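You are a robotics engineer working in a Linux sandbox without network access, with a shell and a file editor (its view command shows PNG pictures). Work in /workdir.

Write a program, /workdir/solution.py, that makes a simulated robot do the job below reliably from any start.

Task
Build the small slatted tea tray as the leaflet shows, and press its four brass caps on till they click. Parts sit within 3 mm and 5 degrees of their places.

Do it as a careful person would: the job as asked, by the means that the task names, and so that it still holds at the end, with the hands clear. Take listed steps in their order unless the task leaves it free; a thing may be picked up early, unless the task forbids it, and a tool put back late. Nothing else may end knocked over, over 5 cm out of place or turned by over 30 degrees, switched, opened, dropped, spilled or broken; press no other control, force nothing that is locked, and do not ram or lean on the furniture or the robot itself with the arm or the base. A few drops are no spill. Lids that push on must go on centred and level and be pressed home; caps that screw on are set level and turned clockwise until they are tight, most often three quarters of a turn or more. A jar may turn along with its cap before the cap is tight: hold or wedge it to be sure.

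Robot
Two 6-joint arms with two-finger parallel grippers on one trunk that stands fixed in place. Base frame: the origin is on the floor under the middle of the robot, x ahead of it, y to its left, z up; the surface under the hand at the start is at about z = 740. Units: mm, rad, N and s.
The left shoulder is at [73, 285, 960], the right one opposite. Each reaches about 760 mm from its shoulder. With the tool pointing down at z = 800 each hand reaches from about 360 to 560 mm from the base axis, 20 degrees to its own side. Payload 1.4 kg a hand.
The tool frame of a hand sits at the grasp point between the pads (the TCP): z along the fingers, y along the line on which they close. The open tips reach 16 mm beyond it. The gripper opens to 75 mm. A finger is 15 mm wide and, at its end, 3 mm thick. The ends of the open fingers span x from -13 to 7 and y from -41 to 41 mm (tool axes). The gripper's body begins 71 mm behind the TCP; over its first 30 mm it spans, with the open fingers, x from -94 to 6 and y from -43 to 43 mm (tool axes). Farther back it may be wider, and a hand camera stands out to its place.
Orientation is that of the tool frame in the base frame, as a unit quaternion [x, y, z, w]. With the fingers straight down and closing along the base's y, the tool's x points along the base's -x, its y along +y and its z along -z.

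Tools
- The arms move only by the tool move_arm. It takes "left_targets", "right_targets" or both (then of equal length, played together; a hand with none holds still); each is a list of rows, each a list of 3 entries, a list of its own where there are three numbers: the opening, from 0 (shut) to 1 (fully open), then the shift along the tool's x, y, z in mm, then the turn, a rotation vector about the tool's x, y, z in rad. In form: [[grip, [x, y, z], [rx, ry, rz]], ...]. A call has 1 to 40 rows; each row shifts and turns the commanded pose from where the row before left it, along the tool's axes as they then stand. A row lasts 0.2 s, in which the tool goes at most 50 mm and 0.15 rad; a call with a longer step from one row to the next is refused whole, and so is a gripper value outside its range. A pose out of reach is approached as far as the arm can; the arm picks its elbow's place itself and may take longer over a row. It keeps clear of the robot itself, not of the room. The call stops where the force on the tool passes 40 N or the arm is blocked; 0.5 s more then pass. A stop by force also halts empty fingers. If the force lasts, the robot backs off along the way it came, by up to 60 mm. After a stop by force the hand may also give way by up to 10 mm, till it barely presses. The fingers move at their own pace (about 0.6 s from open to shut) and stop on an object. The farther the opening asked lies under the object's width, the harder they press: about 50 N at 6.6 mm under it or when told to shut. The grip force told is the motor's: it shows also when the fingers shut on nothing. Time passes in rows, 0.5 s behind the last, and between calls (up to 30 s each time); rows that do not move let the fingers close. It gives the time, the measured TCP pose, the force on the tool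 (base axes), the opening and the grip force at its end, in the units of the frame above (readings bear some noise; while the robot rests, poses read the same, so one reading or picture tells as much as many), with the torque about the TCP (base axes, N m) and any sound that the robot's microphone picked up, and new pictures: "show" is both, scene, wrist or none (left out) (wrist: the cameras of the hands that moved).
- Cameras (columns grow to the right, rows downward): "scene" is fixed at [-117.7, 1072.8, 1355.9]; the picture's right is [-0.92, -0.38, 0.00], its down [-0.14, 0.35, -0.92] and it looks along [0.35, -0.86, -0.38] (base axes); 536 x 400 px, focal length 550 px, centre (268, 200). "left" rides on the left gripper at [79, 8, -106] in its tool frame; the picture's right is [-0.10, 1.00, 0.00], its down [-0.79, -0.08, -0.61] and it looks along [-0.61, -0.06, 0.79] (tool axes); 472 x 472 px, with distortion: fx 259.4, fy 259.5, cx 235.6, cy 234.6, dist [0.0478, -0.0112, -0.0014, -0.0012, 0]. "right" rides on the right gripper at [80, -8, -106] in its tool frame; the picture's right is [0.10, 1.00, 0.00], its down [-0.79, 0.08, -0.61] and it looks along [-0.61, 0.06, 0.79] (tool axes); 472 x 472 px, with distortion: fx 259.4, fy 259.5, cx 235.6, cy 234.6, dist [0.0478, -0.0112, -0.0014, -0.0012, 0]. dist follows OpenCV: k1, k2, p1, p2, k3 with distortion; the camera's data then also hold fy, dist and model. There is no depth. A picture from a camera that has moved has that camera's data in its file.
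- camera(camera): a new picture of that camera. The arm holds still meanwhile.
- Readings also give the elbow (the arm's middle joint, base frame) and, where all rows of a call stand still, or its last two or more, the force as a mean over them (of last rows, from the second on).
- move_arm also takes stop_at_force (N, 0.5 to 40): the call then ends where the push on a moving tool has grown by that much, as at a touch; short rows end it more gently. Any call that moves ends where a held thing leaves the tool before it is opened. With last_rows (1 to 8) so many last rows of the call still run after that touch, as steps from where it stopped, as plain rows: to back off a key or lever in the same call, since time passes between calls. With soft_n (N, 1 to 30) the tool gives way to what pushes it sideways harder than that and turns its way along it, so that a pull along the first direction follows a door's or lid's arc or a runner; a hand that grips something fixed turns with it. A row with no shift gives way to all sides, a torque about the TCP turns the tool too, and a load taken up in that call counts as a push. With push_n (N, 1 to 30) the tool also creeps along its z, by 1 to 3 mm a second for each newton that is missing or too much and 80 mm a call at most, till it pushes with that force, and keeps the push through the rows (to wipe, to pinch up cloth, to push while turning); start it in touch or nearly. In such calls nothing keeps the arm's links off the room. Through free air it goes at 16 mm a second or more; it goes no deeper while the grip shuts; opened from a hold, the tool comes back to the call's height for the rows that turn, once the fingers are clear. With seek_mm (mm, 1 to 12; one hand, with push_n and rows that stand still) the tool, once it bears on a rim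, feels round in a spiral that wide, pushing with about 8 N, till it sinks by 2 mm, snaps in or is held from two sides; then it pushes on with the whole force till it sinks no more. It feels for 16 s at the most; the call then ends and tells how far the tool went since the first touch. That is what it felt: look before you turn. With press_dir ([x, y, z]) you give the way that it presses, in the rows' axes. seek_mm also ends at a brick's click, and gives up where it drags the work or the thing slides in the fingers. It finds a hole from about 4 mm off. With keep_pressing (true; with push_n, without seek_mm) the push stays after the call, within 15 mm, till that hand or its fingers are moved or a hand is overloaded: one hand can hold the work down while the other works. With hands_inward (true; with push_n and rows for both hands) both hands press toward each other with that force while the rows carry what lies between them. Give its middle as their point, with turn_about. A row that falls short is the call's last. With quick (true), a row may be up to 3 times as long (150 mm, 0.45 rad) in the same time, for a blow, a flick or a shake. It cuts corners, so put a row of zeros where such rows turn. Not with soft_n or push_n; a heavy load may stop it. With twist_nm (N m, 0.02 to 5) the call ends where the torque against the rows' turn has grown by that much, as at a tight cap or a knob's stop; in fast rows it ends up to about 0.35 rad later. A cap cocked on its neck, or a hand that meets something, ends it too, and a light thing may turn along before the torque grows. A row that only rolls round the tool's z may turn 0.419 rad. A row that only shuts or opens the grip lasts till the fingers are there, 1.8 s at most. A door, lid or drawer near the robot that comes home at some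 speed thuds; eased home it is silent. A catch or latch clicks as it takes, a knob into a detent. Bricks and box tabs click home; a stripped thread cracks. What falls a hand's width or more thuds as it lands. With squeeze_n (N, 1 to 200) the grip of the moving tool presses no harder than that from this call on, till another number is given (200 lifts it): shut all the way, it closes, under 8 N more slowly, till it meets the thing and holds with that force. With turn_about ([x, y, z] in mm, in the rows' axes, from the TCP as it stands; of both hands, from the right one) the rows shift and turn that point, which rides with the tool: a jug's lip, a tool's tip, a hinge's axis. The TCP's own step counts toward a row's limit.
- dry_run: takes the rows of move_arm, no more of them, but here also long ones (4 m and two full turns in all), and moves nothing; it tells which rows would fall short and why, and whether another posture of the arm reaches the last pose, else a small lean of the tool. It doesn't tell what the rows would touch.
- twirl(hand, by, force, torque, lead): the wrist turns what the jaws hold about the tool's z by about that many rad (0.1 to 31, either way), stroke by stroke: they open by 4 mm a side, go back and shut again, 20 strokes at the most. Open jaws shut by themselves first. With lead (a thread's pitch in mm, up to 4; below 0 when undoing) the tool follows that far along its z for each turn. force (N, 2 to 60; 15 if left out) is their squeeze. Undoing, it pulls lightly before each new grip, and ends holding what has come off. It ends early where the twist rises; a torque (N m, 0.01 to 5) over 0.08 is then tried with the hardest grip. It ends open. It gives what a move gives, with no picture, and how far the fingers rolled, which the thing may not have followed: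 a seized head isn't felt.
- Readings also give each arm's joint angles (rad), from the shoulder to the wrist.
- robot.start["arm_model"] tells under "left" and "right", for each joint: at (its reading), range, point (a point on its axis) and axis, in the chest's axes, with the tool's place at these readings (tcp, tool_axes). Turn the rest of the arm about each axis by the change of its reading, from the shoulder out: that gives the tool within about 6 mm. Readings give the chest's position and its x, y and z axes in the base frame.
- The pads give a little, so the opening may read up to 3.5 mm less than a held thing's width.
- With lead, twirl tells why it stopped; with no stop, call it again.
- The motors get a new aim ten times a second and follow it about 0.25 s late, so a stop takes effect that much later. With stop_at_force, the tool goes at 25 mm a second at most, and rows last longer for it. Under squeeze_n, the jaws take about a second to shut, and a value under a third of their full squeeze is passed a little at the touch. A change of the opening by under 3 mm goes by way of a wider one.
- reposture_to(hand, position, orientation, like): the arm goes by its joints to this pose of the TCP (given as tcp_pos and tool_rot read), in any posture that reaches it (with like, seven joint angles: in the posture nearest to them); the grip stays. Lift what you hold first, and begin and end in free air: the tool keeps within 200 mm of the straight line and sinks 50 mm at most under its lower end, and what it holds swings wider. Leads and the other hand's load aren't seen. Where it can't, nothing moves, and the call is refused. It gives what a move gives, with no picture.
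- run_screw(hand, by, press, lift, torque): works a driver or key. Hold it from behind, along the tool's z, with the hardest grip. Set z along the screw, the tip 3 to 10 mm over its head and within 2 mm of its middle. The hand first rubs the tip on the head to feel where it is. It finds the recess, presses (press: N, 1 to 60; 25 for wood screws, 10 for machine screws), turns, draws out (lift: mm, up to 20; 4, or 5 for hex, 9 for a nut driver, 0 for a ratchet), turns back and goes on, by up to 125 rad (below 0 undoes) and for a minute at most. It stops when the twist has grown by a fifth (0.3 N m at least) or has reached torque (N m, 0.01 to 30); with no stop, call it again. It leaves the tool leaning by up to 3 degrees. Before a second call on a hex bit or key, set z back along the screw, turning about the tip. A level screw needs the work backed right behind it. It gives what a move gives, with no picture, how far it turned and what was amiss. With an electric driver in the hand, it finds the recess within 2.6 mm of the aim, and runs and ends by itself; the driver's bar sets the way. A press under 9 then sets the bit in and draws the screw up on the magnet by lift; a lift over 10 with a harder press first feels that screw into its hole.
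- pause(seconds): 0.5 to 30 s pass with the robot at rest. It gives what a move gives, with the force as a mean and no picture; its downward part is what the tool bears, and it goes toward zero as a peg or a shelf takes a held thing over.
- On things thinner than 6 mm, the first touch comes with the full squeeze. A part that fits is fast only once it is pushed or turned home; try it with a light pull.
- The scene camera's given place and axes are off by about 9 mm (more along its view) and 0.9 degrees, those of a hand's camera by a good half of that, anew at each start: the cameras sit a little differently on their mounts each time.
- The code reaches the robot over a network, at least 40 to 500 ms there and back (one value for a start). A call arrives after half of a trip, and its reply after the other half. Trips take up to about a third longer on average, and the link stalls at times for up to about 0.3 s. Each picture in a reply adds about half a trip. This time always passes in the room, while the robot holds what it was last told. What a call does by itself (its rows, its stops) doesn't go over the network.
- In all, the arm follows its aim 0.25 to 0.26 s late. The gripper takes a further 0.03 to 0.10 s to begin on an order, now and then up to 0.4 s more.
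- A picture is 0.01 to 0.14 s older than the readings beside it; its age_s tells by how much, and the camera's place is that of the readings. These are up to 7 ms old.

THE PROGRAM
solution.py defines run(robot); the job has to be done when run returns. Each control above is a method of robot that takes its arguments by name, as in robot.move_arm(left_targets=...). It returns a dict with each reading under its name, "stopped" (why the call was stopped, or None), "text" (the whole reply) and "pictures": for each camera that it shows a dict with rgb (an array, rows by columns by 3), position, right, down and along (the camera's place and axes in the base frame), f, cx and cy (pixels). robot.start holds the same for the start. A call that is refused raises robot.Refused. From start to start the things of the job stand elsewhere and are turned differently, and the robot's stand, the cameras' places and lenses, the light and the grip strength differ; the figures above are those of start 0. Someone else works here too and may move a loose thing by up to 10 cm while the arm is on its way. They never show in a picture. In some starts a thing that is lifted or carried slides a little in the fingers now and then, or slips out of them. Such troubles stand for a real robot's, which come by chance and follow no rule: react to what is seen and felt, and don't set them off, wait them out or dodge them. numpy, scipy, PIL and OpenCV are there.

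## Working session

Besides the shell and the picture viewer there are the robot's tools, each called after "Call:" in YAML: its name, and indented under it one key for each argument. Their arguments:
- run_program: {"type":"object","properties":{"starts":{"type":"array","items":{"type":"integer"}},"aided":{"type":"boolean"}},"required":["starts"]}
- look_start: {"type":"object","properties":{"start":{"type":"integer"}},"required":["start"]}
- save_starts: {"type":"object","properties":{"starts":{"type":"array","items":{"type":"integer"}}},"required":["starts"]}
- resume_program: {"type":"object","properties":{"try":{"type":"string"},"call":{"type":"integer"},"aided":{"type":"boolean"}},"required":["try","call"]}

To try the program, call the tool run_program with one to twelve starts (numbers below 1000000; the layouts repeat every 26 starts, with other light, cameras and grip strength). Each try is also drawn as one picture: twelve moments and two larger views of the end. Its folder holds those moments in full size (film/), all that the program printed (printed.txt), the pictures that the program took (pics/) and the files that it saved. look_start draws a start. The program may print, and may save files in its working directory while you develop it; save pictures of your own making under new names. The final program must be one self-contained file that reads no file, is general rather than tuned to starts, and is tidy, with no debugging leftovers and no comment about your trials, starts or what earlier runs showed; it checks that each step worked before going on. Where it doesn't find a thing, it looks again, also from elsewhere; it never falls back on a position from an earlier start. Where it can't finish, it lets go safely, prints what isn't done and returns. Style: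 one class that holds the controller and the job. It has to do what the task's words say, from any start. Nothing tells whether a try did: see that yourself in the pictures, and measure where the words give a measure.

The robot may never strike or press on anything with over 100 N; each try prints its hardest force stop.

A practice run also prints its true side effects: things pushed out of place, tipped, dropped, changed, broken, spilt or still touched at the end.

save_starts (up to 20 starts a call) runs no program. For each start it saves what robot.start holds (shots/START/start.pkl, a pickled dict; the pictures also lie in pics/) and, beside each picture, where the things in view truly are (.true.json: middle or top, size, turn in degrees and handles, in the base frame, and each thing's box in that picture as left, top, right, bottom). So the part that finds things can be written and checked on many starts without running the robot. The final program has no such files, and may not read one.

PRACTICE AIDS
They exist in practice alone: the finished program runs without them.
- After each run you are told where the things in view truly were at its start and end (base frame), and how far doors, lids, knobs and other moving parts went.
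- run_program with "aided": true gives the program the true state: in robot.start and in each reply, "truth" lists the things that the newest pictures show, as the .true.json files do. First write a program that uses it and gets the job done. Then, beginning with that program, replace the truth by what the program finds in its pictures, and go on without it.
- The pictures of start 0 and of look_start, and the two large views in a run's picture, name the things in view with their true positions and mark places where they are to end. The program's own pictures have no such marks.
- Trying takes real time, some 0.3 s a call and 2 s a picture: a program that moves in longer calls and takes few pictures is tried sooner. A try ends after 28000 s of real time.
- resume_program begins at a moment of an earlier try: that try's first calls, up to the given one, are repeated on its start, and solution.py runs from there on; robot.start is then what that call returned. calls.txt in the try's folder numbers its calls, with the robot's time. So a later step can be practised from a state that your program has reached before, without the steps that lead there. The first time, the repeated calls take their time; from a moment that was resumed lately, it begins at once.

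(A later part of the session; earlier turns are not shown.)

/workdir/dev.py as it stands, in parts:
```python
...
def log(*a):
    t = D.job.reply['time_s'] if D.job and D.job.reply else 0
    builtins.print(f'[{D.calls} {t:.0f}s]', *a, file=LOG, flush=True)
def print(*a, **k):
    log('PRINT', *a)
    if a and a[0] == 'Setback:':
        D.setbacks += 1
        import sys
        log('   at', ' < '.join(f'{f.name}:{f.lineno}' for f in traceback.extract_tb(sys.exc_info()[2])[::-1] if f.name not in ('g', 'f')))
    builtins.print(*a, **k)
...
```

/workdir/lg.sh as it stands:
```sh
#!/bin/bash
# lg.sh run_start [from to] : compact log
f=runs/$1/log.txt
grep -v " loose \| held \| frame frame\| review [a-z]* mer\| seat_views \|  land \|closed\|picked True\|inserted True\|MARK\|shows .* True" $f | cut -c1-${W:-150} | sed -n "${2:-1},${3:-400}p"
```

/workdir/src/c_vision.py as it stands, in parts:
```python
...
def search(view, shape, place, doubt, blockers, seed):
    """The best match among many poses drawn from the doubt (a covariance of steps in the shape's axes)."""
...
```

```bash
cd /workdir && W=170 ./lg.sh 037_start15 1 75
```

```text
[50 146s] STOCK pan[596, -437, 746]:0.97 rail[409, -550, 741]:1.07 slat[364, 171, 747]:1.06 slat[452, 171, 746]:1.06 slat[581, 172, 748]:1.06 slat[538, 172, 749]:1.05 sla
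[50 146s] frame [586.4 -84.5 740.1] 84.6
[54 189s] IDENTIFY cap [379.6  11.9 739.3] 0.0 | err [-0.4 -0.1 -0.7]
[54 189s] GRASP cap left cost 3.5 direct False at [379.6  11.9 739.3] tool [ 0.   0.  19.1] lean 0.0 side 0.0
[64 213s] PUT DOWN cap
[75 255s] IDENTIFY cap [ 387.1 -125.1  738.9] -0.0 | err [-0.9  0.9 -1.1]
[75 255s] GRASP cap right cost 3.5 direct False at [ 387.1 -125.1  738.9] tool [ 0.   0.  19.1] lean 0.0 side 0.0
[85 280s] PUT DOWN cap
[94 314s] IDENTIFY cap [417.1 -62.5 739.8] 0.0 | err [-0.9  1.5 -0.2]
[94 314s] GRASP cap right cost 3.5 direct False at [417.1 -62.5 739.8] tool [ 0.   0.  19.1] lean 0.0 side 0.0
[102 336s]   picked False tips 1.2
[102 336s] PUT DOWN cap
[108 349s] DRAG to [377.6 -69.6 740.1] 86.0
[108 349s] GRASP frame right cost 0.0 direct None at [586.4 -84.5 740.1] tool [-31.9  70.   45. ] lean -12.0 side 0.0
[121 383s] GRASP pan right cost 1.2 direct True at [ 595.6 -437.4  745.6] tool [ 0.   3.7 23.1] lean -24.0 side 0.0
[132 406s] INSERT pan [0.  0.  7.5] q [0.64, 0.51, 1.9, 0.45, -0.25, -0.66]
[140 428s]   enter pan #0 shift [-5.9  1.9] depth 0.1 F [-7. -3.  8.]
[148 446s]   enter pan #1 shift [-7.  -3.5] depth -0.2 F [-4. -2. 11.]
[155 462s]   enter pan #2 shift [-3.7 -8.6] depth -3.4 F [ 2. -1. 12.]
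[165 485s]   enter pan #3 shift [ 17.8 -14.6] depth -26.3 F [-3. -4. 13.]
[175 507s]   enter pan #4 shift [-5.4 -5.9] depth -5.5 F [-5. -5. 10.]
[176 508s]   inserted False
[176 508s] PUT DOWN pan
[181 519s] GRASP pan right cost 1.2 direct True at [ 594.5 -435.8  750.4] tool [ 0.   3.7 23.1] lean -24.0 side 0.0
[190 535s] INSERT pan [0.  0.  7.5] q [0.58, 0.7, 1.61, 0.55, -0.22, -0.6]
[202 564s]   enter pan #4 shift [-4.6 -4.2] depth -4.5 F [-4. -7.  9.]
[212 587s]   enter pan #5 shift [-5.7 -8. ] depth -4.5 F [-2. -1. 12.]
[222 608s]   enter pan #6 shift [-4.4 -8. ] depth -3.1 F [ 0. -2. 10.]
[232 631s]   enter pan #7 shift [ 21.5 -15.6] depth -26.5 F [-2. -3. 11.]
[242 653s]   enter pan #8 shift [-4.3 -4.7] depth -4.1 F [-7. -6.  8.]
[243 654s]   inserted False
[243 654s] PUT DOWN pan
[248 665s] GRASP pan right cost 1.2 direct True at [ 593.4 -435.   750.3] tool [ 0.   3.7 23.1] lean -24.0 side 0.0
[257 682s] INSERT pan [0.  0.  7.5] q [0.58, 0.68, 1.64, 0.52, -0.23, -0.6]
[269 711s]   enter pan #8 shift [-3.5 -4.9] depth -4.7 F [-6. -8.  9.]
[278 732s]   enter pan #9 shift [-5.2 -7.7] depth -4.7 F [-2. -2. 10.]
[286 750s]   enter pan #10 shift [ -3.3 -10.8] depth -4.0 F [-0. -1. 12.]
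[296 772s]   enter pan #11 shift [-2.4 -9.6] depth -4.7 F [-1. -6. 11.]
[306 794s]   enter pan #12 shift [-7.  -0.8] depth -4.4 F [-6. -7.  9.]
[307 794s]   inserted False
[307 794s] PUT DOWN pan
[313 807s] GRASP pan right cost 1.2 direct True at [ 594.  -435.4  750.3] tool [ 0.   3.7 23.1] lean -24.0 side 0.0
[324 828s] INSERT pan [0.  0.  7.5] q [0.58, 0.68, 1.63, 0.53, -0.23, -0.61]
[336 857s]   enter pan #12 shift [-4.7 -5.3] depth -3.3 F [-7. -8.  9.]
[346 879s]   enter pan #13 shift [ 17.2 -12.6] depth -27.0 F [-1. -1.  9.]
[355 900s]   enter pan #14 shift [  1.5 -10.2] depth -7.2 F [2. 1. 8.]
[365 922s]   enter pan #15 shift [  8.2 -12.2] depth -10.1 F [-4. -5.  8.]
[373 940s]   enter pan #16 shift [ 7.5 -4.7] depth -11.0 F [-4. -1.  7.]
[374 941s]   inserted False
[374 941s] PUT DOWN pan
[380 954s] GRASP pan right cost 1.2 direct True at [ 596.1 -438.2  750.6] tool [ 0.   3.7 23.1] lean -24.0 side 0.0
[391 975s] INSERT pan [0.  0.  7.5] q [0.55, 0.94, 1.18, 0.75, -0.21, -0.55]
[402 1003s]   enter pan #16 shift [-1.8 -8.1] depth 15.2 F [ 0. -1. -0.]
[403 1007s]   lowered [ 4.4 -3.2  2.9] F [-2. -1. -0.]
[403 1007s]   release at [ -5.1 -12.9   3.1] [-0.9  0.4 -0.3]
[405 1010s] PRINT Setback: the frame is not where it was
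[405 1010s]    at observe_frame:1609 < release:2036 < insert:1955 < insert:2282 < fetch:2098 < fill_seats:2127 < build:2144
[406 1012s] LOOK ROUND
[425 1076s] STOCK pan[517, -63, 739]:0.92 rail[410, -550, 741]:1.07 slat[580, 171, 747]:1.06 slat[538, 172, 749]:1.06 slat[451, 170, 746]:1.06 slat[363, 170, 750]:1.06 sl
[425 1076s] frame [375.8 -62.8 741.4] 89.3
[429 1106s]   seek pan 0.51 at [  -8.4 -127.2   23.6] -93.0 tilt 26.0 | err [-11.2  -8.8  24.3]
[429 1106s]   home -0.30
[429 1106s]   REVIEW pan [0.  0.  7.5] True False
[429 1106s] GRASP pan right cost 5.5 direct False at [502.9 -72.8 764.9] tool [-0.  -3.7 23.1] lean -24.0 side 0.0
[437 1128s]    at grasp:1811 < pick:1823 < fetch:2094 < lay_strays_flat:2120 < account_for_parts:2116 < build:2140
[438 1130s] LOOK ROUND
[457 1195s] STOCK pan[517, -64, 739]:0.94 rail[409, -550, 741]:1.07 slat[581, 172, 748]:1.06 slat[451, 170, 746]:1.06 slat[538, 172, 749]:1.06 slat[363, 170, 749]:1.06 sl
[457 1195s] frame [376.2 -62.5 740.3] 89.1
[461 1224s]   seek pan 0.36 at [  18.4 -107.7   34.4] -128.0 tilt 27.0 | err [-29.8  16.7  34. ]
[461 1224s]   home -0.33
[461 1224s]   REVIEW pan [0.  0.  7.5] True False
[461 1224s] GRASP pan right cost 44.7 direct False at [484.1 -45.8 774.8] tool [-0.  -4.5 22.9] lean -30.0 side 0.0
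[472 1252s]    at grasp:1811 < pick:1823 < fetch:2094 < lay_strays_flat:2120 < account_for_parts:2116 < build:2140
[473 1254s] LOOK ROUND
[492 1318s] STOCK pan[517, -63, 738]:0.94 rail[409, -550, 741]:1.07 slat[538, 172, 748]:1.07 slat[582, 172, 748]:1.06 slat[451, 170, 746]:1.06 slat[363, 170, 749]:1.05 sl
```

View /workdir/runs/037_start15/film.png

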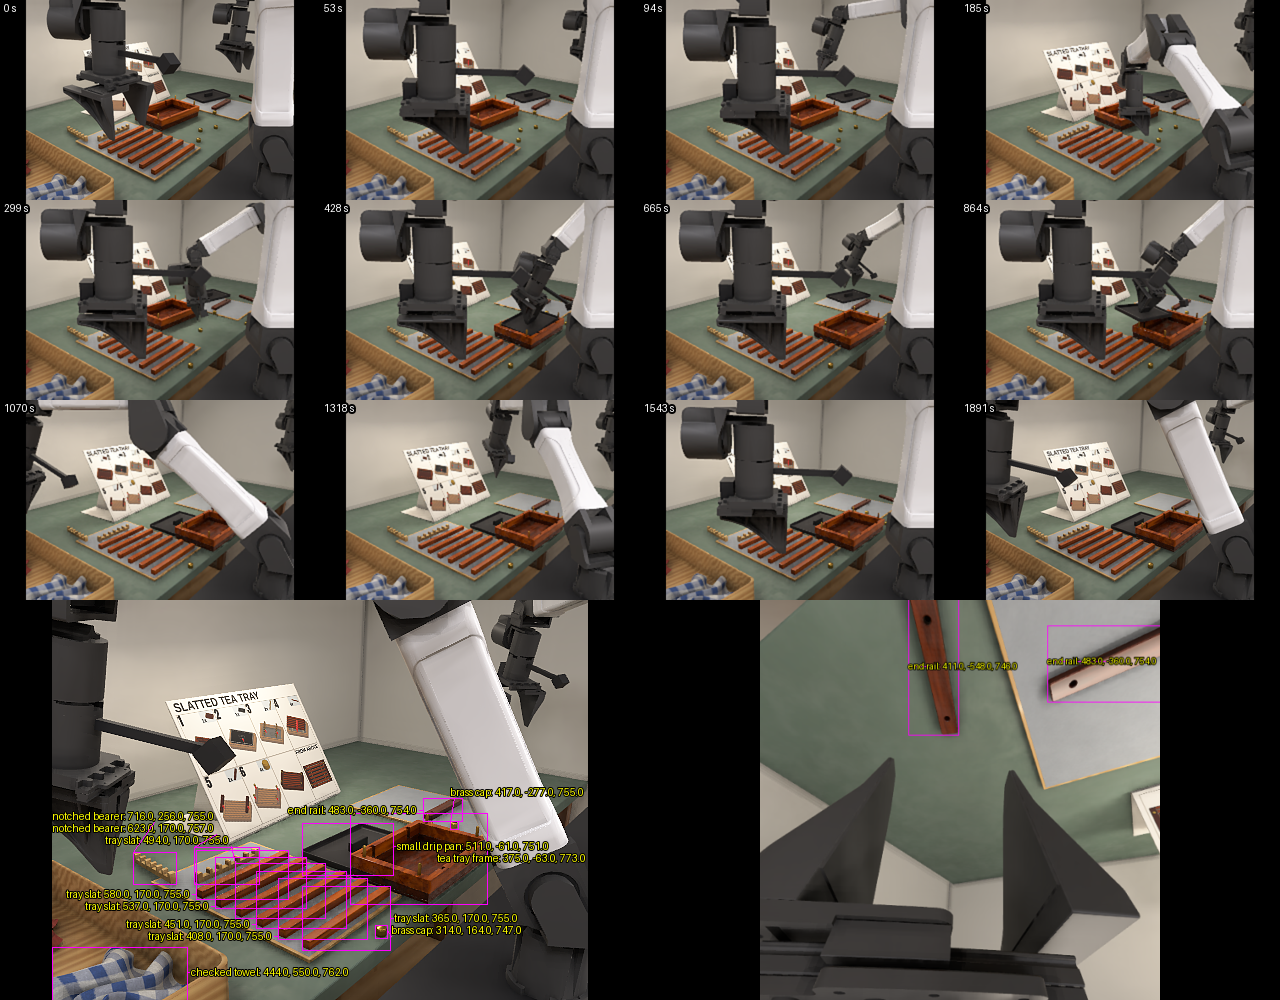

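```bash
cd /workdir && awk -F'[][ ]' '$2>=108 && $2<=192' runs/037_start15/log.txt | grep -v "  land" | cut -c1-175; grep " frame frame" runs/037_start15/log.txt | awk -F'[][ ]' '$2>192 && $2<406' | cut -c1-175 | awk 'NR%3==0'
```

```text
[108 349s]   v65 loose cap mer 0.83 sup 0.97 s0 n 19 moved [-0.3 -0.3  0.4] [0.1 0.  0. ] sd [0.8 0.2 1.8] | err [-0.2 -1.1  0.4] 
[108 349s] DRAG to [377.6 -69.6 740.1] 86.0
[108 349s] GRASP frame right cost 0.0 direct None at [586.4 -84.5 740.1] tool [-31.9  70.   45. ] lean -12.0 side 0.0
[109 358s]   v66 loose frame mer 0.98 sup 0.97 s0 n 107 moved [0.  0.1 0.4] [ 0.2  0.1 -0. ] sd [0.2 0.1 0.2] | err [0.4 0.6 0.4] 
[112 363s]   v67 loose frame mer 0.99 sup 0.99 s0 n 86 moved [0.1 0.3 0.1] [0.1 0.  0. ] sd [0.2 0.1 0.2] | err [0.2 0.8 0.5] 
[117 372s]   closed 11.8 hold [-0.2  0.2  2. ] [ 0.5  0.  -0.3]
[121 383s]   v68 frame frame mer 0.96 sup 0.94 s0 n 112 moved [ 1.   0.8 -0.3] [ 0.4 -0.1  0.2] sd [0.3 0.1 0.3] | err [-0.3  0.8  0.2] 
[121 383s] GRASP pan right cost 1.2 direct True at [ 595.6 -437.4  745.6] tool [ 0.   3.7 23.1] lean -24.0 side 0.0
[122 388s]   v69 loose pan mer 0.99 sup 0.99 s0 n 81 moved [-0.1  0.4  1.7] [ 0.1  0.1 -0.3] sd [0.1 0.8 1. ] | err [ 2.2 -2.4  2.2] 
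[125 393s]   v70 loose pan mer 0.93 sup 0.90 s0 n 79 moved [-0.4  0.2 -0.2] [-0.   0.1 -0. ] sd [0.1 0.6 0.7] | err [ 1.9 -2.8  1.9] 
[131 404s]   closed 49.1 hold [ 0.6 -0.   0.6] [-0.  0.  0.]
[132 406s]   v71 held pan mer 0.81 sup 0.72 s0 n 60 moved [-0.2 -0.8  1.2] [ 0.2  0.2 -0. ] sd [0.4 0.6 0.5] | err [ 2.6 -3.1  3.6] 
[132 406s]   picked True tips 5.9
[132 406s] INSERT pan [0.  0.  7.5] q [0.64, 0.51, 1.9, 0.45, -0.25, -0.66]
[133 410s]   v72 held pan mer 0.92 sup 0.93 s1 n 62 moved [-0.3 -1.1 -1.1] [ 0.1  0.3 -0.3] sd [0.3 1.  0.8] | err [ 3.   0.1 -0.5] 
[133 410s]   v72 frame frame mer 0.63 sup 0.45 s0 n 33 moved [0. 0. 0.] [0. 0. 0.] sd [0.3 0.1 0.3] | err [-0.5  0.9  0.2] BAD
[134 413s]   v73 held pan mer 0.89 sup 0.87 s0 n 62 moved [-0.  0. -0.] [0.  0.  0.1] sd [0.2 0.2 0.2] | err [2.3 0.9 0.1] 
[134 413s]   v73 frame frame mer 0.96 sup 0.97 s0 n 12 moved [1.  0.4 1.1] [ 0.  -0.1 -0. ] sd [0.8 1.3 1.3] | err [-0.9  1.9  1.2] 
[137 418s]   v74 held pan mer 0.93 sup 0.99 s0 n 62 moved [-0.   0.1 -0.1] [ 0.  0. -0.] sd [0.2 0.2 0.2] | err [ 2.7  0.7 -0.3] 
[137 418s]   v74 frame frame mer 0.77 sup 0.70 s2 n 21 moved [ 5.  -3.9 -3.9] [ 0.7 -0.   2.4] sd [0.3 0.5 0.3] | err [ 3.7  6.6 -2.7] 
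[140 428s]   enter pan #0 shift [-5.9  1.9] depth 0.1 F [-7. -3.  8.]
[143 432s]   v75 held pan mer 1.00 sup 1.00 s1 n 62 moved [-0.2 -0.8 -0. ] [-2.1  0.1 -0.2] sd [0.3 1.  0.8] | err [ 2.   0.1 -0.3] 
[143 432s]   v75 frame frame mer 0.89 sup 0.84 s0 n 35 moved [ 1.8 -4.8 -0.4] [0.  0.  0.3] sd [0.2 0.4 0.3] | err [ 9.6  7.3 -3.2] 
[148 446s]   enter pan #1 shift [-7.  -3.5] depth -0.2 F [-4. -2. 11.]
[151 450s]   v76 held pan mer 0.93 sup 0.91 s1 n 61 moved [ 0.1 -0.7  0.2] [-2.2 -0.3  0.1] sd [0.3 1.  0.9] | err [ 2.   0.2 -0.6] 
[151 450s]   v76 frame frame mer 0.82 sup 0.74 s1 n 42 moved [  1.7 -16.6   0.1] [ 0. -0. -1.] sd [0.4 0.5 0.5] | err [26.3  8.6 -3.3] 
[155 462s]   enter pan #2 shift [-3.7 -8.6] depth -3.4 F [ 2. -1. 12.]
[158 466s]   v77 held pan mer 0.94 sup 0.91 s0 n 61 moved [ 0.  0. -0.] [ 0. -0. -0.] sd [0.2 0.2 0.2] | err [ 2.6 -0.4 -0.7] 
[158 466s]   v77 frame frame mer 0.85 sup 0.78 s1 n 38 moved [  3.4 -18.2  -0.3] [ 0.1 -0.1 -0.9] sd [0.4 0.5 0.6] | err [44.7 11.2 -3.9] 
[165 485s]   enter pan #3 shift [ 17.8 -14.6] depth -26.3 F [-3. -4. 13.]
[168 489s]   v78 held pan mer 0.96 sup 0.94 s0 n 60 moved [ 0.1  0.  -0. ] [-0.  -0.1  0.1] sd [0.2 0.2 0.2] | err [ 2.1 -0.5 -1. ] 
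[168 489s]   v78 frame frame mer 0.83 sup 0.75 s1 n 38 moved [ -1.5 -14.9   0.4] [-0.   0.  -1.1] sd [0.4 0.5 0.6] | err [59.5  8.9 -3.7] 
[175 507s]   enter pan #4 shift [-5.4 -5.9] depth -5.5 F [-5. -5. 10.]
[176 508s]   inserted False
[176 508s] PUT DOWN pan
[177 512s]   v79 held pan mer 0.93 sup 0.90 s1 n 61 moved [ 0.2  0.4 -0.1] [ 1.9 -0.4  0. ] sd [0.3 1.  0.8] | err [ 5.2 -3.1  1.7] 
[181 519s]   v80 loose pan mer 0.99 sup 0.99 s0 n 79 moved [1.8 0.9 1. ] [-0.1  0.  -0.4] sd [0.1 0.8 1. ] | err [ 3.5 -2.8  2.9] 
[181 519s] GRASP pan right cost 1.2 direct True at [ 594.5 -435.8  750.4] tool [ 0.   3.7 23.1] lean -24.0 side 0.0
[182 521s]   v81 loose pan mer 1.00 sup 1.00 s0 n 82 moved [-0.4  1.5  1.7] [0.1 0.1 0.4] sd [0.1 0.7 1.1] | err [ 1.9 -2.7  2.2] 
[185 526s]   v82 loose pan mer 0.92 sup 0.88 s0 n 81 moved [0.2 0.2 0.4] [-0.1  0.   0. ] sd [0.1 0.6 0.6] | err [ 1.8 -2.4  2.6] 
[189 533s]   closed 49.3 hold [ 1.4 -0.   1.8] [-0.   0.1 -0.2]
[190 535s]   v83 held pan mer 0.80 sup 0.70 s0 n 59 moved [-0.1 -0.8  0.9] [0.2 0.2 0.1] sd [0.4 0.6 0.5] | err [ 2.4 -2.   4.2] 
[190 535s]   picked True tips 4.8
[190 535s] INSERT pan [0.  0.  7.5] q [0.58, 0.7, 1.61, 0.55, -0.22, -0.6]
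[191 539s]   v84 held pan mer 0.94 sup 0.90 s2 n 62 moved [-0.6 -1.5 -1.5] [-0.1  0.4 -0.3] sd [0.5 1.1 0.9] | err [ 3.1 -0.2 -0.3] 
[191 539s]   v84 frame frame mer 0.51 sup 0.26 s0 n 37 moved [0. 0. 0.] [0. 0. 0.] sd [0.4 0.5 0.6] | err [60.   8.  -3.7] BAD
[192 542s]   v85 held pan mer 0.95 sup 0.93 s0 n 62 moved [-0. -0.  0.] [-0.  0.  0.] sd [0.2 0.2 0.2] | err [ 2.8  0.  -0.2] 
[192 542s]   v85 frame frame mer 0.64 sup 0.46 s0 n 13 moved [0. 0. 0.] [0. 0. 0.] sd [0.4 0.5 0.6] | err [60.   8.  -3.7] BAD
[215 591s]   v88 frame frame mer 0.00 sup 0.00 s0 n 0 moved [0. 0. 0.] [0. 0. 0.] sd [0.4 0.5 0.6] | err [60.   7.  -3.7] BAD
[258 686s]   v96 frame frame mer 0.50 sup 0.25 s0 n 35 moved [0. 0. 0.] [0. 0. 0.] sd [0.4 0.5 0.6] | err [60.   6.  -3.7] BAD
[272 715s]   v99 frame frame mer 0.00 sup 0.00 s0 n 0 moved [0. 0. 0.] [0. 0. 0.] sd [0.4 0.5 0.6] | err [60.   6.  -3.7] BAD
[299 776s]   v102 frame frame mer 0.00 sup 0.00 s0 n 0 moved [0. 0. 0.] [0. 0. 0.] sd [0.4 0.5 0.6] | err [60.   6.  -3.7] BAD
[329 839s]   v110 frame frame mer 0.84 sup 0.77 s2 n 38 moved [  7.2 -22.7   1.5] [ 0.2 -0.1 -1.4] sd [0.4 0.6 0.5] | err [83.3 10.3 -2.2] 
[358 904s]   v113 frame frame mer 0.90 sup 0.86 s0 n 29 moved [-2.1 -4.2 -0.7] [0.2 0.3 3.9] sd [0.5 0.4 0.3] | err [118.5  22.3  -6.8] 
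[393 982s]   v121 frame frame mer 0.79 sup 0.68 s0 n 9 moved [-17.8  -3.5  -0.9] [ 0.  -0.1  2.4] sd [0.7 1.1 1.9] | err [120.3   1.1  -8.1] 
```

```bash
cd /workdir && ls runs/037_start15 | grep -c jpg; ls runs/037_start15/pics | head -3; ls runs/037_start15/pics | grep -c "v0"; python3 mont.py 3 0.5 $(for i in 072 073 074 075 076 077; do find runs/037_start15 -name "v$i.jpg"; done); sed -n '/^def visible_edges/,/^def novelties/p' src/c_vision.py
```

```text
115
000_left.json
000_left.png
000_right.json
0
def visible_edges(view, shape, place, blockers=()):
    """The pieces of a shape that a view shows when the shape lies at place (camera axes)."""
    pieces, eye = shape.pieces, inverse(place)[:3, 3]
    along, outward, spread = pieces[:, 3:6], pieces[:, 6:9], pieces[:, 9]
    sideways = unit(np.cross(along, eye - pieces[:, :3]))
    sideways *= np.where(np.sum(sideways * outward, 1) < 0, -1, 1)[:, None]
    outline = np.sum(sideways * outward, 1) >= np.cos(spread) - 1e-9
    crease = ~outline & (np.sum((eye - pieces[:, :3]) * outward, 1) > 0) & (spread > 0.6)
    bulge = np.where(outline[:, None], sideways, outward)
    points = pieces[:, :3] + bulge * pieces[:, 10:11]
    probes = points + bulge * 0.8
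    inside = apply(place, points)
    pixels = project(view.lens, inside)
    rows, columns = view.free.shape
    keep = (outline | crease) & (inside[:, 2] > 25) & (np.abs(inside[:, :2]).max(1) < 1.3 * inside[:, 2])
    keep &= view.free[np.clip(pixels[:, 1], 0, rows - 1).astype(int), np.clip(pixels[:, 0], 0, columns - 1).astype(int)]
    keep[keep] = ~hidden(probes[keep], eye, shape.boxes)
    for where, boxes in blockers:
        back = inverse(where)
        keep[keep] = ~hidden(apply(back, probes[keep]), apply(back, eye), boxes)
    points, pixels, inside = points[keep], pixels[keep], inside[keep]
    shifts = np.stack([project(view.lens, inside + 0.1 * axis) - pixels for axis in place[:3, :3].T], -1) * 10
    tangent = np.einsum('nij,nj->ni', shifts, along[keep])
    normal = unit(tangent[:, ::-1] * (1, -1))
    normal *= np.where(np.einsum('ni,nij,nj->n', normal, shifts, sideways[keep]) < 0, -1, 1)[:, None]
    weight = np.minimum(np.linalg.norm(tangent, axis=1) * pieces[keep, 11] / 4, 1) * np.where(outline[keep], 1, 0.3)
    ends = shape.bar & (np.abs(along[keep, 1]) > 0.99)
    return Record(pixels=pixels, normal=normal, outline=outline[keep], weight=weight * (1 + 4 * ends), ends=ends,
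                  motion=np.concatenate([shifts, np.cross(points[:, None], shifts)], -1))


def match_scores(view, shape, edges, steps, scale):
    """How well the edges, moved by each of the steps, lie on the picture's edges and colour borders."""
    rows, columns = view.free.shape
    moved = steps.astype(np.float32) @ edges.motion.transpose(2, 1, 0).reshape(6, -1).astype(np.float32)
    x, y = np.split(moved + edges.pixels.T.ravel().astype(np.float32), 2, 1)
    stack = picture_layers(view, ('edges', scale)).reshape(-1, columns)
    found = cv2.remap(stack, x, np.clip(y, 0, rows - 1) + np.float32(direction_of(edges.normal) * rows), cv2.INTER_NEAREST)
    scores = found @ edges.weight.astype(np.float32)
    colour = picture_layers(view, (shape.colour, scale))
    dx, dy = (edges.normal.T * (1 + scale)).astype(np.float32)
    inner, outer = [cv2.remap(colour, x + sign * dx, y + sign * dy, cv2.INTER_NEAREST, borderMode=cv2.BORDER_REPLICATE)
                    for sign in (-1, 1)]
    return (scores + (inner - 0.7 * outer) @ (edges.weight * edges.outline).astype(np.float32)) / edges.weight.sum()


def search(view, shape, place, doubt, blockers, seed):
    """The best match among many poses drawn from the doubt (a covariance of steps in the shape's axes)."""
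    random = np.random.default_rng(seed)
    root = np.linalg.cholesky(doubt)
    edges = visible_edges(view, shape, place, blockers)
    if len(edges.weight) < 6:
        return place
    edges = Record(**{name: values[::len(values) // 400 + 1] for name, values in vars(edges).items()})
    across = np.einsum('ni,nij->nj', edges.normal, edges.motion) @ root
    _, sizes, axes = np.linalg.svd(across * np.sqrt(edges.weight / edges.weight.sum())[:, None], full_matrices=False)
    basis = axes @ root.T
    crowd = np.zeros((1, 6))
    scales = [scale for scale in (6.0, 3.0, 1.6) if scale < sizes[0] * 0.8] + [0.8]
    for number, scale in enumerate(scales + [0.8]):
        fine = 0.5 if number == len(scales) else 1.0
        spread = np.full(6, 1.3) if number == 0 else np.minimum(fine * 0.6 * scale / np.maximum(sizes, 1e-6), 0.5)
        count = 4000 if number == 0 else 1500
        crowd = np.r_[crowd, crowd[random.integers(len(crowd), size=count)] + random.normal(size=(count, 6)) * spread]
        scores = match_scores(view, shape, edges, crowd @ basis, scale) - 0.003 * np.sum(crowd ** 2, 1)
        crowd = crowd[np.argsort(-scores)[:30]]
    return place @ from_step(crowd[0] @ basis)


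def edge_offsets(view, edges, reach):
    """For each piece, how far out the nearest clear edge of the picture lies (px), and how clear it is."""
    spots = np.arange(-reach - 1.5, reach + 1.51, 0.5)
    tangent = edges.normal[:, ::-1] * (1, -1)
    line = edges.pixels[:, None] + spots[None, :, None] * edges.normal[:, None]
    profile = sum(sample(picture_layers(view, IMAGE), line + shift * tangent[:, None]) for shift in (-1.2, 0, 1.2)) / 3
    profile = (profile[:, 2:] + 2 * profile[:, 1:-1] + profile[:, :-2]) / 4
    slope = np.linalg.norm(profile[:, 2:] - profile[:, :-2], axis=2)
    spots, middle = spots[3:-3], slope[:, 1:-1]
    peaks = (middle >= slope[:, 2:]) & (middle > slope[:, :-2])
    merit = np.where(peaks, middle * np.exp(-0.5 * (spots / (0.6 * reach)) ** 2), 0)
    best, index = merit.argmax(1), np.arange(len(merit))
    before, at, after = slope[index, best], slope[index, best + 1], slope[index, best + 2]
    offsets = spots[best] + 0.25 * np.clip((before - after) / np.minimum(before - 2 * at + after, -1e-6), -1, 1)
    return offsets, np.where(merit.max(1) > 0, ramp(at, 2.5, 10), 0)


def refine(view, shape, place, guess, doubt, blockers):
    """Draws the shape's edges onto those of the picture; gives its place, what the picture told, and the match's merit."""
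    prior = np.linalg.inv(doubt)
    for reach in (3.0, 2.5, 2.0, 1.5, 1.5):
        edges = visible_edges(view, shape, place, blockers)
        if len(edges.weight) < 6:
            return Record(place=guess, prior=prior, knowledge=0 * prior, across=np.eye(6), seen=0.0, support=0.0, merit=0.0)
        offsets, clear = edge_offsets(view, edges, reach)
        across = np.einsum('ni,nij->nj', edges.normal, edges.motion)
        strayed, step = to_step(inverse(guess) @ place), np.zeros(6)
        for tolerance in (reach, reach / 2, reach / 3):
            left = offsets - across @ step
            weight = edges.weight * clear / (1 + (left / tolerance) ** 2) ** 2 / 0.5 ** 2
            knowledge = across.T @ (across * weight[:, None])
            step = np.linalg.solve(knowledge + prior, across.T @ (weight * offsets) - prior @ strayed)
        place = place @ from_step(step)
    outline, met = edges.weight * edges.outline, clear * (np.abs(left) < 0.8)
    share, ends = outline / max(outline.sum(), 1), outline * edges.ends
    colour = share @ sample(picture_layers(view, (shape.colour, 0)), (edges.pixels - 1.8 * edges.normal)[None])[0]
    support = min(share @ met, 0.35 + (ends @ met + 2) / (ends.sum() + 2))
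    return Record(place=place, prior=prior, knowledge=knowledge, across=across, seen=outline.sum(), support=support,
                  merit=(2 * support + min(colour / shape.vivid, 1)) / 3)


def fit(view, shape, guess, doubts, blockers=()):
    """Finds a shape near a guess, both in the camera's axes.

    A poor match is searched for again under the next doubt. What that finds must be better, and not the same edges.
    """
    telling = np.r_[1, 1, 1, 1 - np.abs(shape.axis)]
    best = None
    for number, doubt in enumerate(doubts):
        doubt, found = doubt * np.outer(telling, telling) + 1e-9 * np.eye(6), Record(place=guess)
        for seed, share in enumerate((1, 0.2)):
            place = search(view, shape, found.place, doubt * share, blockers, 2 * number + seed)
            found = refine(view, shape, place, guess, doubt, blockers)
            found.surprise, best = number, best or found
            apart = np.abs(best.across @ to_step(inverse(best.place) @ found.place)).max()
            if found.merit - 0.06 * (number - best.surprise) > best.merit and (number == best.surprise or apart > 2.5):
                best = found
            if best.merit > 0.9:
                return best
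    return best


def tempered(found, guess):
    """A part's place and the doubt left. Its edges err together, so a fit counts for less, most so as to range and tilt."""
    ray = np.r_[unit(inverse(found.place)[:3, 3]), 0, 0, 0]
    share = np.linalg.inv(3 * np.eye(6) + found.knowledge @ (doubt_of(0.1, (0.7, 0.7, 0.15)) + 2 * np.outer(ray, ray)))
    doubt = np.linalg.inv(found.prior + share @ found.knowledge)
    back = doubt @ (np.eye(6) - share) @ found.prior @ to_step(inverse(found.place) @ guess)
    return found.place @ from_step(back), doubt


def silhouette(view, thing):
    """The pixels that a thing takes up in a view."""
    points = apply(inverse(view.camera) @ thing.place, np.vstack([thing.shape.pieces[:, :3], *map(box_corners, thing.shape.boxes)]))
    pixels = project(view.lens, points[np.abs(points[:, :2]).max(1) < 1.4 * points[:, 2]])
    mask = np.zeros(view.free.shape, np.uint8)
    if len(pixels):
        cv2.fillConvexPoly(mask, cv2.convexHull(np.round(pixels).astype(np.int32)), 1)
    return cv2.dilate(mask, np.ones((5, 5), np.uint8)) > 0


def dome_shown(view, place):
    """How much of a cap's dome, if one were at this place, shows as brass (0 to 1)."""
    ring = apply(inverse(view.camera) @ place, circle(0, 0, 13.1, 4.5, 16))
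    shown = picture_layers(view, ('brass', 0)) * view.free
    return sample(shown, project(view.lens, ring)[None]).mean() * (np.abs(ring[:, :2]).max() < ring[0, 2])


def evidence(view, kind, place):
    """How much a view speaks for a thing lying so: its edges must be there, and a cap's hole must be dark."""
    shape = SHAPES[kind]
    edges = visible_edges(view, shape, place)
    if len(edges.weight) < 6:
        return 0.0
    offsets, clear = edge_offsets(view, edges, 1.5)
    total = (edges.weight / np.where(edges.outline, 1, 0.3)) @ (clear * np.exp(-2 * offsets ** 2) - 0.5)
    while kind in TURNED:
        kind, place = TURNED[kind][0], place @ TURNED[kind][1]
    facing = place[:3, 2] @ unit(place[:3, 3])
    if kind == 'cap' and facing > 0.3:
        rings = apply(place, [circle(0, 0, 0, radius) for radius in (2.0, 6.0)])
        hole, rim = np.log(sample(picture_layers(view, IMAGE), project(view.lens, rings))[..., 0] + 8)
        total += 12 * facing * (min(np.percentile(rim, 30) - np.median(hole), 1) - 0.35)
    return total


def novelties(view, known, shape):
```

View /workdir/v/a.png

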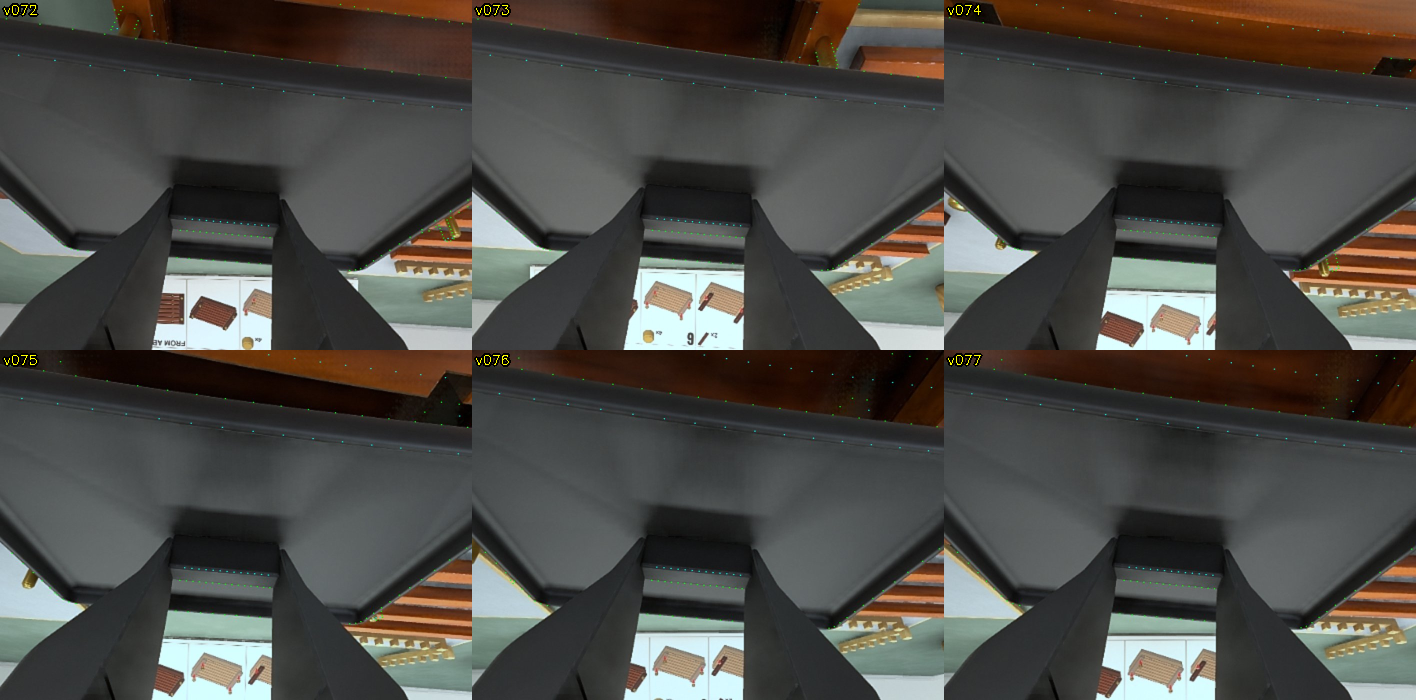

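```bash
cd /workdir && cat > t58.py <<'E'
import re,glob,numpy as np
rows=[]
for f in sorted(glob.glob('runs/0[23]*/log.txt')):
    if f<'runs/026': continue
    held=None;prev=None
    for l in open(f):
        m=re.search(r'INSERT (\w+)',l)
        if m: held=m.group(1)
        if 'release at' in l or 'DRAG' in l: held='none'
        m=re.search(r'(v\d+) frame frame mer (\S+) sup (\S+) s(\d) n (\d+) moved \[(.*?)\] \[(.*?)\].*?err \[(.*?)\]( BAD)?',l)
        if m:
            mv=np.array(m.group(6).split(),float);e=np.array(m.group(8).split(),float)
            rows.append((f[5:-8],m.group(1),held,float(m.group(2)),int(m.group(4)),int(m.group(5)),np.linalg.norm(mv),np.linalg.norm(e),bool(m.group(9))))
rows=[r for r in rows if r[0]!='037_start15']
print(len(rows))
for k in ('pan','bearer','slat','rail','cap','none'):
    R=[r for r in rows if r[2]==k]
    print(k,len(R),'n pct',np.percentile([r[5] for r in R],[0,5,25,50]).round(),'merit',np.percentile([r[3] for r in R],[0,5,25,50]).round(2),'err',np.percentile([r[7] for r in R],[50,95,100]).round(1))
for r in rows:
    if r[2]=='pan' and (r[6]>3 or r[7]>4 or r[8] or r[4]) or (r[2]!='pan' and (r[7]>5.5 or r[8] or (r[5]<60 and r[4]) or (r[4] and r[3]<0.88))): print(r[:6],round(r[6],1),round(r[7],1),r[8])
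E
python3 t58.py
```

```text
697
pan 33 n pct [24. 27. 35. 41.] merit [0.69 0.77 0.92 0.97] err [1.5 3.3 3.6]
bearer 63 n pct [ 89. 100. 128. 146.] merit [0.83 0.86 0.92 0.96] err [1.5 2.6 3.6]
slat 168 n pct [ 54.  72. 146. 250.] merit [0.78 0.82 0.87 0.91] err [1.7 3.3 3.7]
rail 92 n pct [167. 189. 242. 288.] merit [0.7  0.72 0.78 0.91] err [2.2 6.2 6.6]
cap 124 n pct [106. 187. 304. 334.] merit [0.74 0.77 0.82 0.86] err [2.2 3.3 4.5]
none 215 n pct [ 44.  67. 144. 251.] merit [0.75 0.81 0.87 0.91] err [2.8 4.4 5.9]
('029_start3', 'v177', 'none', 0.92, 0, 291) 3.2 5.9 False
('029_start5', 'v267', 'rail', 0.78, 0, 423) 3.2 6.6 False
('029_start5', 'v268', 'rail', 0.82, 0, 330) 1.1 6.1 False
('029_start5', 'v269', 'rail', 0.82, 0, 331) 0.2 6.2 False
('029_start5', 'v270', 'rail', 0.82, 0, 332) 0.3 6.4 False
('029_start5', 'v271', 'rail', 0.81, 0, 330) 0.2 6.2 False
('029_start5', 'v272', 'rail', 0.82, 0, 332) 0.3 6.4 False
('034_start14', 'v323', 'rail', 0.7, 0, 179) 0.0 1.8 True
('034_start14', 'v359', 'rail', 0.71, 0, 188) 0.0 1.4 True
('034_start14', 'v384', 'rail', 0.71, 0, 189) 0.0 1.3 True
('034_start14', 'v409', 'rail', 0.7, 0, 235) 0.0 3.1 True
('034_start14', 'v434', 'rail', 0.71, 0, 175) 0.0 0.9 True
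('037_start16', 'v111', 'pan', 0.69, 0, 24) 0.0 1.0 True
```

```bash
cd /workdir && grep -n "STOCK\|GRASP\|PUT DOWN\|Setback\|picked F\|BAD\|seek\|home\|IDENT\|RAKE\|raked\|DRAG\|STOP" runs/037_start16/log.txt | cut -d: -f2- | cut -c1-165 | awk '/GRASP slat/&&/direct True/{next} /seek slat/{next} {print}' | head -120
```

```text
[50 143s] STOCK pan[658, -359, 744]:0.80 slat[630, 272, 748]:1.07 slat[415, 272, 747]:1.05 slat[526, 295, 747]:1.04 slat[459, 141, 738]:1.02 slat[589, 275, 746]:0.99
[50 143s] DRAG to [477.   -9.4 740.5] 162.0
[50 143s] GRASP frame left cost 0.0 direct None at [561.2  12.8 740.5] tool [107.   -0.9  44.7] lean -6.0 side 0.0
[62 192s] GRASP pan right cost 2.4 direct True at [ 657.9 -359.   743.7] tool [ 0.   5.3 22.5] lean -36.0 side 0.0
[72 222s] PUT DOWN pan
[78 235s] GRASP pan right cost 2.4 direct True at [ 656.  -359.4  750.2] tool [ 0.   5.3 22.5] lean -36.0 side 0.0
[90 259s] PUT DOWN pan
[96 272s] GRASP pan right cost 2.4 direct True at [ 657.  -357.2  750.1] tool [ 0.   5.3 22.5] lean -36.0 side 0.0
[107 290s] STOP move_arm stopped in row 5 (right hand): the held thing left the tool; the commanded pose is now the measured one
[109 294s] PRINT Setback: the right arm stopped: stopped in row 5 (right hand): the held thing left the tool; the commanded pose is now the measured one
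[130 359s] STOCK pan[653, -355, 744]:0.80 slat[631, 272, 748]:1.07 slat[588, 273, 747]:1.07 slat[526, 294, 747]:1.04 slat[414, 273, 748]:1.04 slat[461, 142, 739]:1.0
[134 389s]   seek pan 0.24 at [-155.1  148.    24.5] -50.0 tilt 21.0 | err [-58.7 155.7  16. ]
[134 389s]   home -0.34
[138 412s]   seek rail 0.28 at [-24.8  50.8  13.2] -1.0 tilt 7.0 | err [-38.1 196.9   5. ]
[138 412s]   home -0.12
[138 412s] GRASP rail right cost 17.2 direct False at [495.  -62.3 753. ] tool [21.9 -1.  18.6] lean -12.0 side -8.0
[152 445s] PRINT Setback: the fingers closed to 0.1 mm on the rail
[172 509s] STOCK pan[653, -355, 744]:0.80 slat[631, 273, 749]:1.07 slat[589, 273, 748]:1.07 slat[414, 272, 747]:1.05 slat[526, 295, 748]:1.05 slat[459, 141, 738]:0.9
[176 540s]   seek pan 0.25 at [-164.   149.9   29. ] 131.0 tilt 21.0 | err [-52.  151.2  20.4]
[176 540s]   home -0.36
[180 562s]   seek rail 0.28 at [21.8 52.4 12.2] -180.0 tilt 13.0 | err [-83.7 209.1   3.7]
[180 562s]   home -0.09
[180 562s] GRASP pan right cost 8.1 direct False at [ 597.3 -198.8  768.7] tool [-0.  -5.3 22.5] lean -36.0 side 0.0
[185 578s]   v111 frame frame mer 0.69 sup 0.64 s0 n 24 moved [0. 0. 0.] [0. 0. 0.] sd [0.3 1.3 0.7] | err [ 0.7  0.4 -0.6] BAD
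[190 586s] PRINT Setback: the fingers closed to 0.1 mm on the pan
[210 649s] STOCK pan[654, -355, 744]:0.80 slat[631, 272, 748]:1.07 slat[588, 273, 747]:1.07 slat[459, 141, 738]:1.05 slat[526, 295, 747]:1.04 slat[415, 273, 747]:1.0
[214 678s]   seek pan 0.20 at [-160.9  129.3   41.2] 145.0 tilt 26.0 | err [-47.2 170.8  32.6]
[214 678s]   home -0.36
[214 678s] GRASP pan right cost 2.7 direct True at [ 653.8 -355.   744. ] tool [ 0.   5.3 22.5] lean -36.0 side 0.0
[223 706s] PUT DOWN pan
[229 718s] GRASP pan right cost 3.2 direct True at [ 657.4 -357.8  750.1] tool [ 0.   4.5 22.9] lean -30.0 side 0.0
[254 783s]   seek pan 0.46 at [-0.3 -0.4  7.5] 2.0 tilt 1.0 | err [ 3.6 -0.4  1.5]
[254 783s]   home 0.48
[259 812s] IDENTIFY bearer [673.9 272.1 749.4] 90.0 | err [0.8 2.1 1.4]
[259 812s] GRASP bearer left cost 4.5 direct True at [673.9 272.1 749.4] tool [-0.9  2.3 19.5] lean -5.0 side -24.0
[283 876s]   seek bearer 0.68 at [59.2  0.2 26.2] -89.0 tilt 5.0 | err [-0.5  0.6  5.6]
[283 876s]   seek fallen bearer 0.47 at [62.2 -0.  30.1] 89.0 tilt 14.0 | err [-1.4  1.3  5.4]
[283 876s]   home 0.88
[287 898s] IDENTIFY bearer [710.4 320.  749.4] 96.0 | err [0.3 2.9 1.4]
[287 898s] GRASP bearer left cost 51.5 direct False at [710.4 320.  749.4] tool [-0.9  3.5 19.9] lean -5.0 side -32.0
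[300 921s] PUT DOWN bearer
[310 954s] IDENTIFY bearer [516.6 424.6 742.5] -1.0 | err [-0.4  3.4  2.5]
[310 954s] GRASP bearer left cost 45.5 direct False at [516.6 424.6 742.5] tool [-0.9  0.  19.7] lean -6.0 side 0.0
[318 971s] PUT DOWN bearer
[327 999s] IDENTIFY bearer [518.8 427.7 742.8] -1.0 | err [-0.2  3.7  2.8]
[327 999s] GRASP bearer left cost 47.5 direct False at [518.8 427.7 742.8] tool [-0.9  0.  19.7] lean -6.0 side 0.0
[335 1016s] PUT DOWN bearer
[344 1045s] IDENTIFY bearer [519.  426.4 742.9] -1.0 | err [-1.   3.3  2.9]
[344 1045s] GRASP bearer left cost 49.5 direct False at [519.  426.4 742.9] tool [-0.9  0.  19.7] lean -6.0 side 0.0
[352 1061s] PUT DOWN bearer
[361 1089s] IDENTIFY bearer [518.7 427.  743. ] -1.0 | err [-1.3  3.9  3. ]
[361 1089s] GRASP bearer left cost 51.5 direct False at [518.7 427.  743. ] tool [-0.9  0.  19.7] lean -6.0 side 0.0
[368 1104s] PUT DOWN bearer
[374 1113s] PRINT Setback: the bearer has been shifted too often
[394 1176s] STOCK slat[630, 272, 748]:1.07 slat[588, 272, 747]:1.07 slat[414, 273, 747]:1.06 slat[526, 294, 747]:1.04 slat[459, 141, 739]:1.02 rail[393, -328, 745]:1
[398 1206s]   seek bearer 0.17 at [176.3 -31.1  24.3] 162.0 tilt 30.0 | err [-106.3   66.1   -0.1]
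[398 1206s]   seek fallen bearer 0.37 at [ -45.8 -137.9   21.6] 70.0 tilt 29.0 | err [142.5 101.7  -6.3]
[398 1206s]   home -0.57
[402 1230s]   seek rail 0.24 at [  33.6 -120.8   14.2] -139.0 tilt 26.0 | err [-40.6 381.6   5.4]
[402 1230s]   home -0.12
[407 1260s] IDENTIFY bearer [518.1 425.6 742.2] -1.0 | err [-0.9  3.4  2.2]
[407 1260s] GRASP bearer left cost 5.7 direct False at [518.1 425.6 742.2] tool [-5.3  0.  19.5] lean -36.0 side 0.0
[415 1276s] PUT DOWN bearer
[426 1315s] IDENTIFY bearer [ 356.2 -228.9  738.7] -87.0 | err [-0.7 -0.8 -1.3]
[426 1315s] GRASP bearer right cost 1.3 direct True at [ 356.2 -228.9  738.7] tool [24.7 -0.  20.1] lean -24.0 side 0.0
[449 1377s]   seek bearer 0.39 at [-58.1  -2.2  28.5] -90.0 tilt 12.0 | err [2.2 0.4 7. ]
[449 1377s]   seek fallen bearer 0.49 at [-62.8   0.2  27.4] 90.0 tilt 8.0 | err [ 4.6 -1.1  2. ]
[449 1377s]   home 0.80
[472 1444s]   home 0.69
[497 1511s]   home 0.66
[520 1570s]   home 0.77
[542 1631s]   home 0.60
[566 1697s]   home 0.76
[590 1765s]   home 0.62
[590 1765s] GRASP rail right cost 0.2 direct True at [ 392.5 -327.8  745.3] tool [-0.9  0.  17.7] lean -6.0 side 0.0
[595 1782s]   v319 loose rail mer 0.58 sup 0.61 s0 n 141 moved [0. 0. 0.] [0. 0. 0.] sd [0.6 0.3 1.3] | err [ 0.4 -1.1  1.7] BAD
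[595 1782s] PRINT Setback: the rail is not where it was
[615 1846s] STOCK cap[544, -158, 746]:0.89 rail[393, -329, 745]:0.83 cap[451, -152, 743]:0.83 cap[367, -119, 741]:0.80 rail[535, -264, 746]:0.80 cap[455, -458, 741]:
[619 1873s]   seek rail -0.05 at [-177.6 -116.    29. ] -149.0 tilt 22.0 | err [159.5 311.2  20.7]
[619 1873s]   home -0.18
[619 1873s] GRASP rail right cost 0.4 direct True at [ 392.8 -329.   745.1] tool [-0.9  0.  17.7] lean -6.0 side 0.0
[623 1889s]   v343 loose rail mer 0.57 sup 0.60 s0 n 141 moved [0. 0. 0.] [0. 0. 0.] sd [0.6 0.3 1.3] | err [ 0.2 -1.   1.4] BAD
[623 1889s] PRINT Setback: the rail is not where it was
[643 1953s] STOCK cap[544, -158, 746]:0.90 cap[453, -151, 745]:0.82 rail[534, -263, 747]:0.79 cap[366, -118, 741]:0.78 cap[455, -458, 741]:0.77 rail[392, -329, 745]:
[647 1981s]   seek rail 0.09 at [-83.6 141.2  31.5] -65.0 tilt 17.0 | err [-10.8  93.5  23.3]
[647 1981s]   home -0.21
[647 1981s] GRASP rail right cost 0.5 direct True at [ 534.2 -263.   746.8] tool [-1.9  0.  18. ] lean -12.0 side 0.0
[672 2050s]   seek rail 0.18 at [110.1   2.3  52.6] 90.0 tilt 7.0 | err [-1.6 -0.4  7.1]
[672 2050s]   home 0.31
[672 2050s] GRASP rail right cost 3.1 direct True at [ 392.3 -328.6  745.2] tool [-6.  0. 17.] lean -42.0 side 0.0
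[673 2056s]   v376 loose rail mer 0.60 sup 0.64 s0 n 95 moved [0. 0. 0.] [0. 0. 0.] sd [1.2 0.7 0.9] | err [-0.7 -2.6  1. ] BAD
[673 2056s] PRINT Setback: the rail is not where it was
[693 2120s] STOCK cap[544, -158, 746]:0.93 cap[453, -151, 744]:0.84 cap[367, -118, 741]:0.77 cap[456, -458, 741]:0.76 rail[393, -329, 745]:0.62
[697 2146s]   seek rail 0.06 at [29.2 14.2 54.1] 179.0 tilt 1.0 | err [ 70.2 -36.1   6.7]
[697 2146s]   home -0.26
[697 2146s] GRASP rail right cost 3.6 direct True at [ 392.6 -328.7  745.3] tool [-25.3   0.   17.5] lean -36.0 side 0.0
[707 2173s]   picked False tips 0.8
[707 2173s] PUT DOWN rail
[712 2182s] GRASP rail right cost 3.8 direct True at [ 428.2 -276.4  747.4] tool [-6.  0. 17.] lean -42.0 side 0.0
[719 2194s]   picked False tips 0.2
[719 2194s] PUT DOWN rail
[724 2202s] GRASP rail right cost 3.4 direct True at [ 426.8 -277.2  748. ] tool [-25.3   0.   17.5] lean -36.0 side 0.0
[753 2274s]   seek rail 0.10 at [ 0.2 63.3 40.4] -178.0 tilt 5.0 | err [ 80.4 -93.   -3.9]
[753 2274s]   home 0.34
[757 2300s] IDENTIFY cap [ 450.9 -150.2  746.7] 0.0 | err [ 0.9  0.7 -1.3]
[757 2300s] GRASP cap right cost 0.0 direct True at [ 450.9 -150.2  746.7] tool [ 0.   0.  19.1] lean 0.0 side 0.0
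[779 2364s] IDENTIFY cap [ 542.6 -155.6  747.7] 0.0 | err [ 0.6  0.4 -0.3]
[779 2364s] GRASP cap right cost 2.1 direct True at [ 542.6 -155.6  747.7] tool [-0.  -3.7 18.6] lean 24.0 side 0.0
[805 2432s] IDENTIFY cap [ 368.6 -117.6  739.2] 0.0 | err [-0.4  0.4 -0.8]
[805 2432s] GRASP cap left cost 4.2 direct True at [ 368.6 -117.6  739.2] tool [-5.3  0.  19.3] lean -36.0 side 0.0
[833 2511s] IDENTIFY cap [ 455.2 -459.1  741.5] 0.0 | err [ 0.1 -3.1  1.5]
[833 2511s] GRASP cap right cost 0.6 direct True at [ 455.2 -459.1  741.5] tool [ 0.9  0.  18.5] lean 6.0 side 0.0
```

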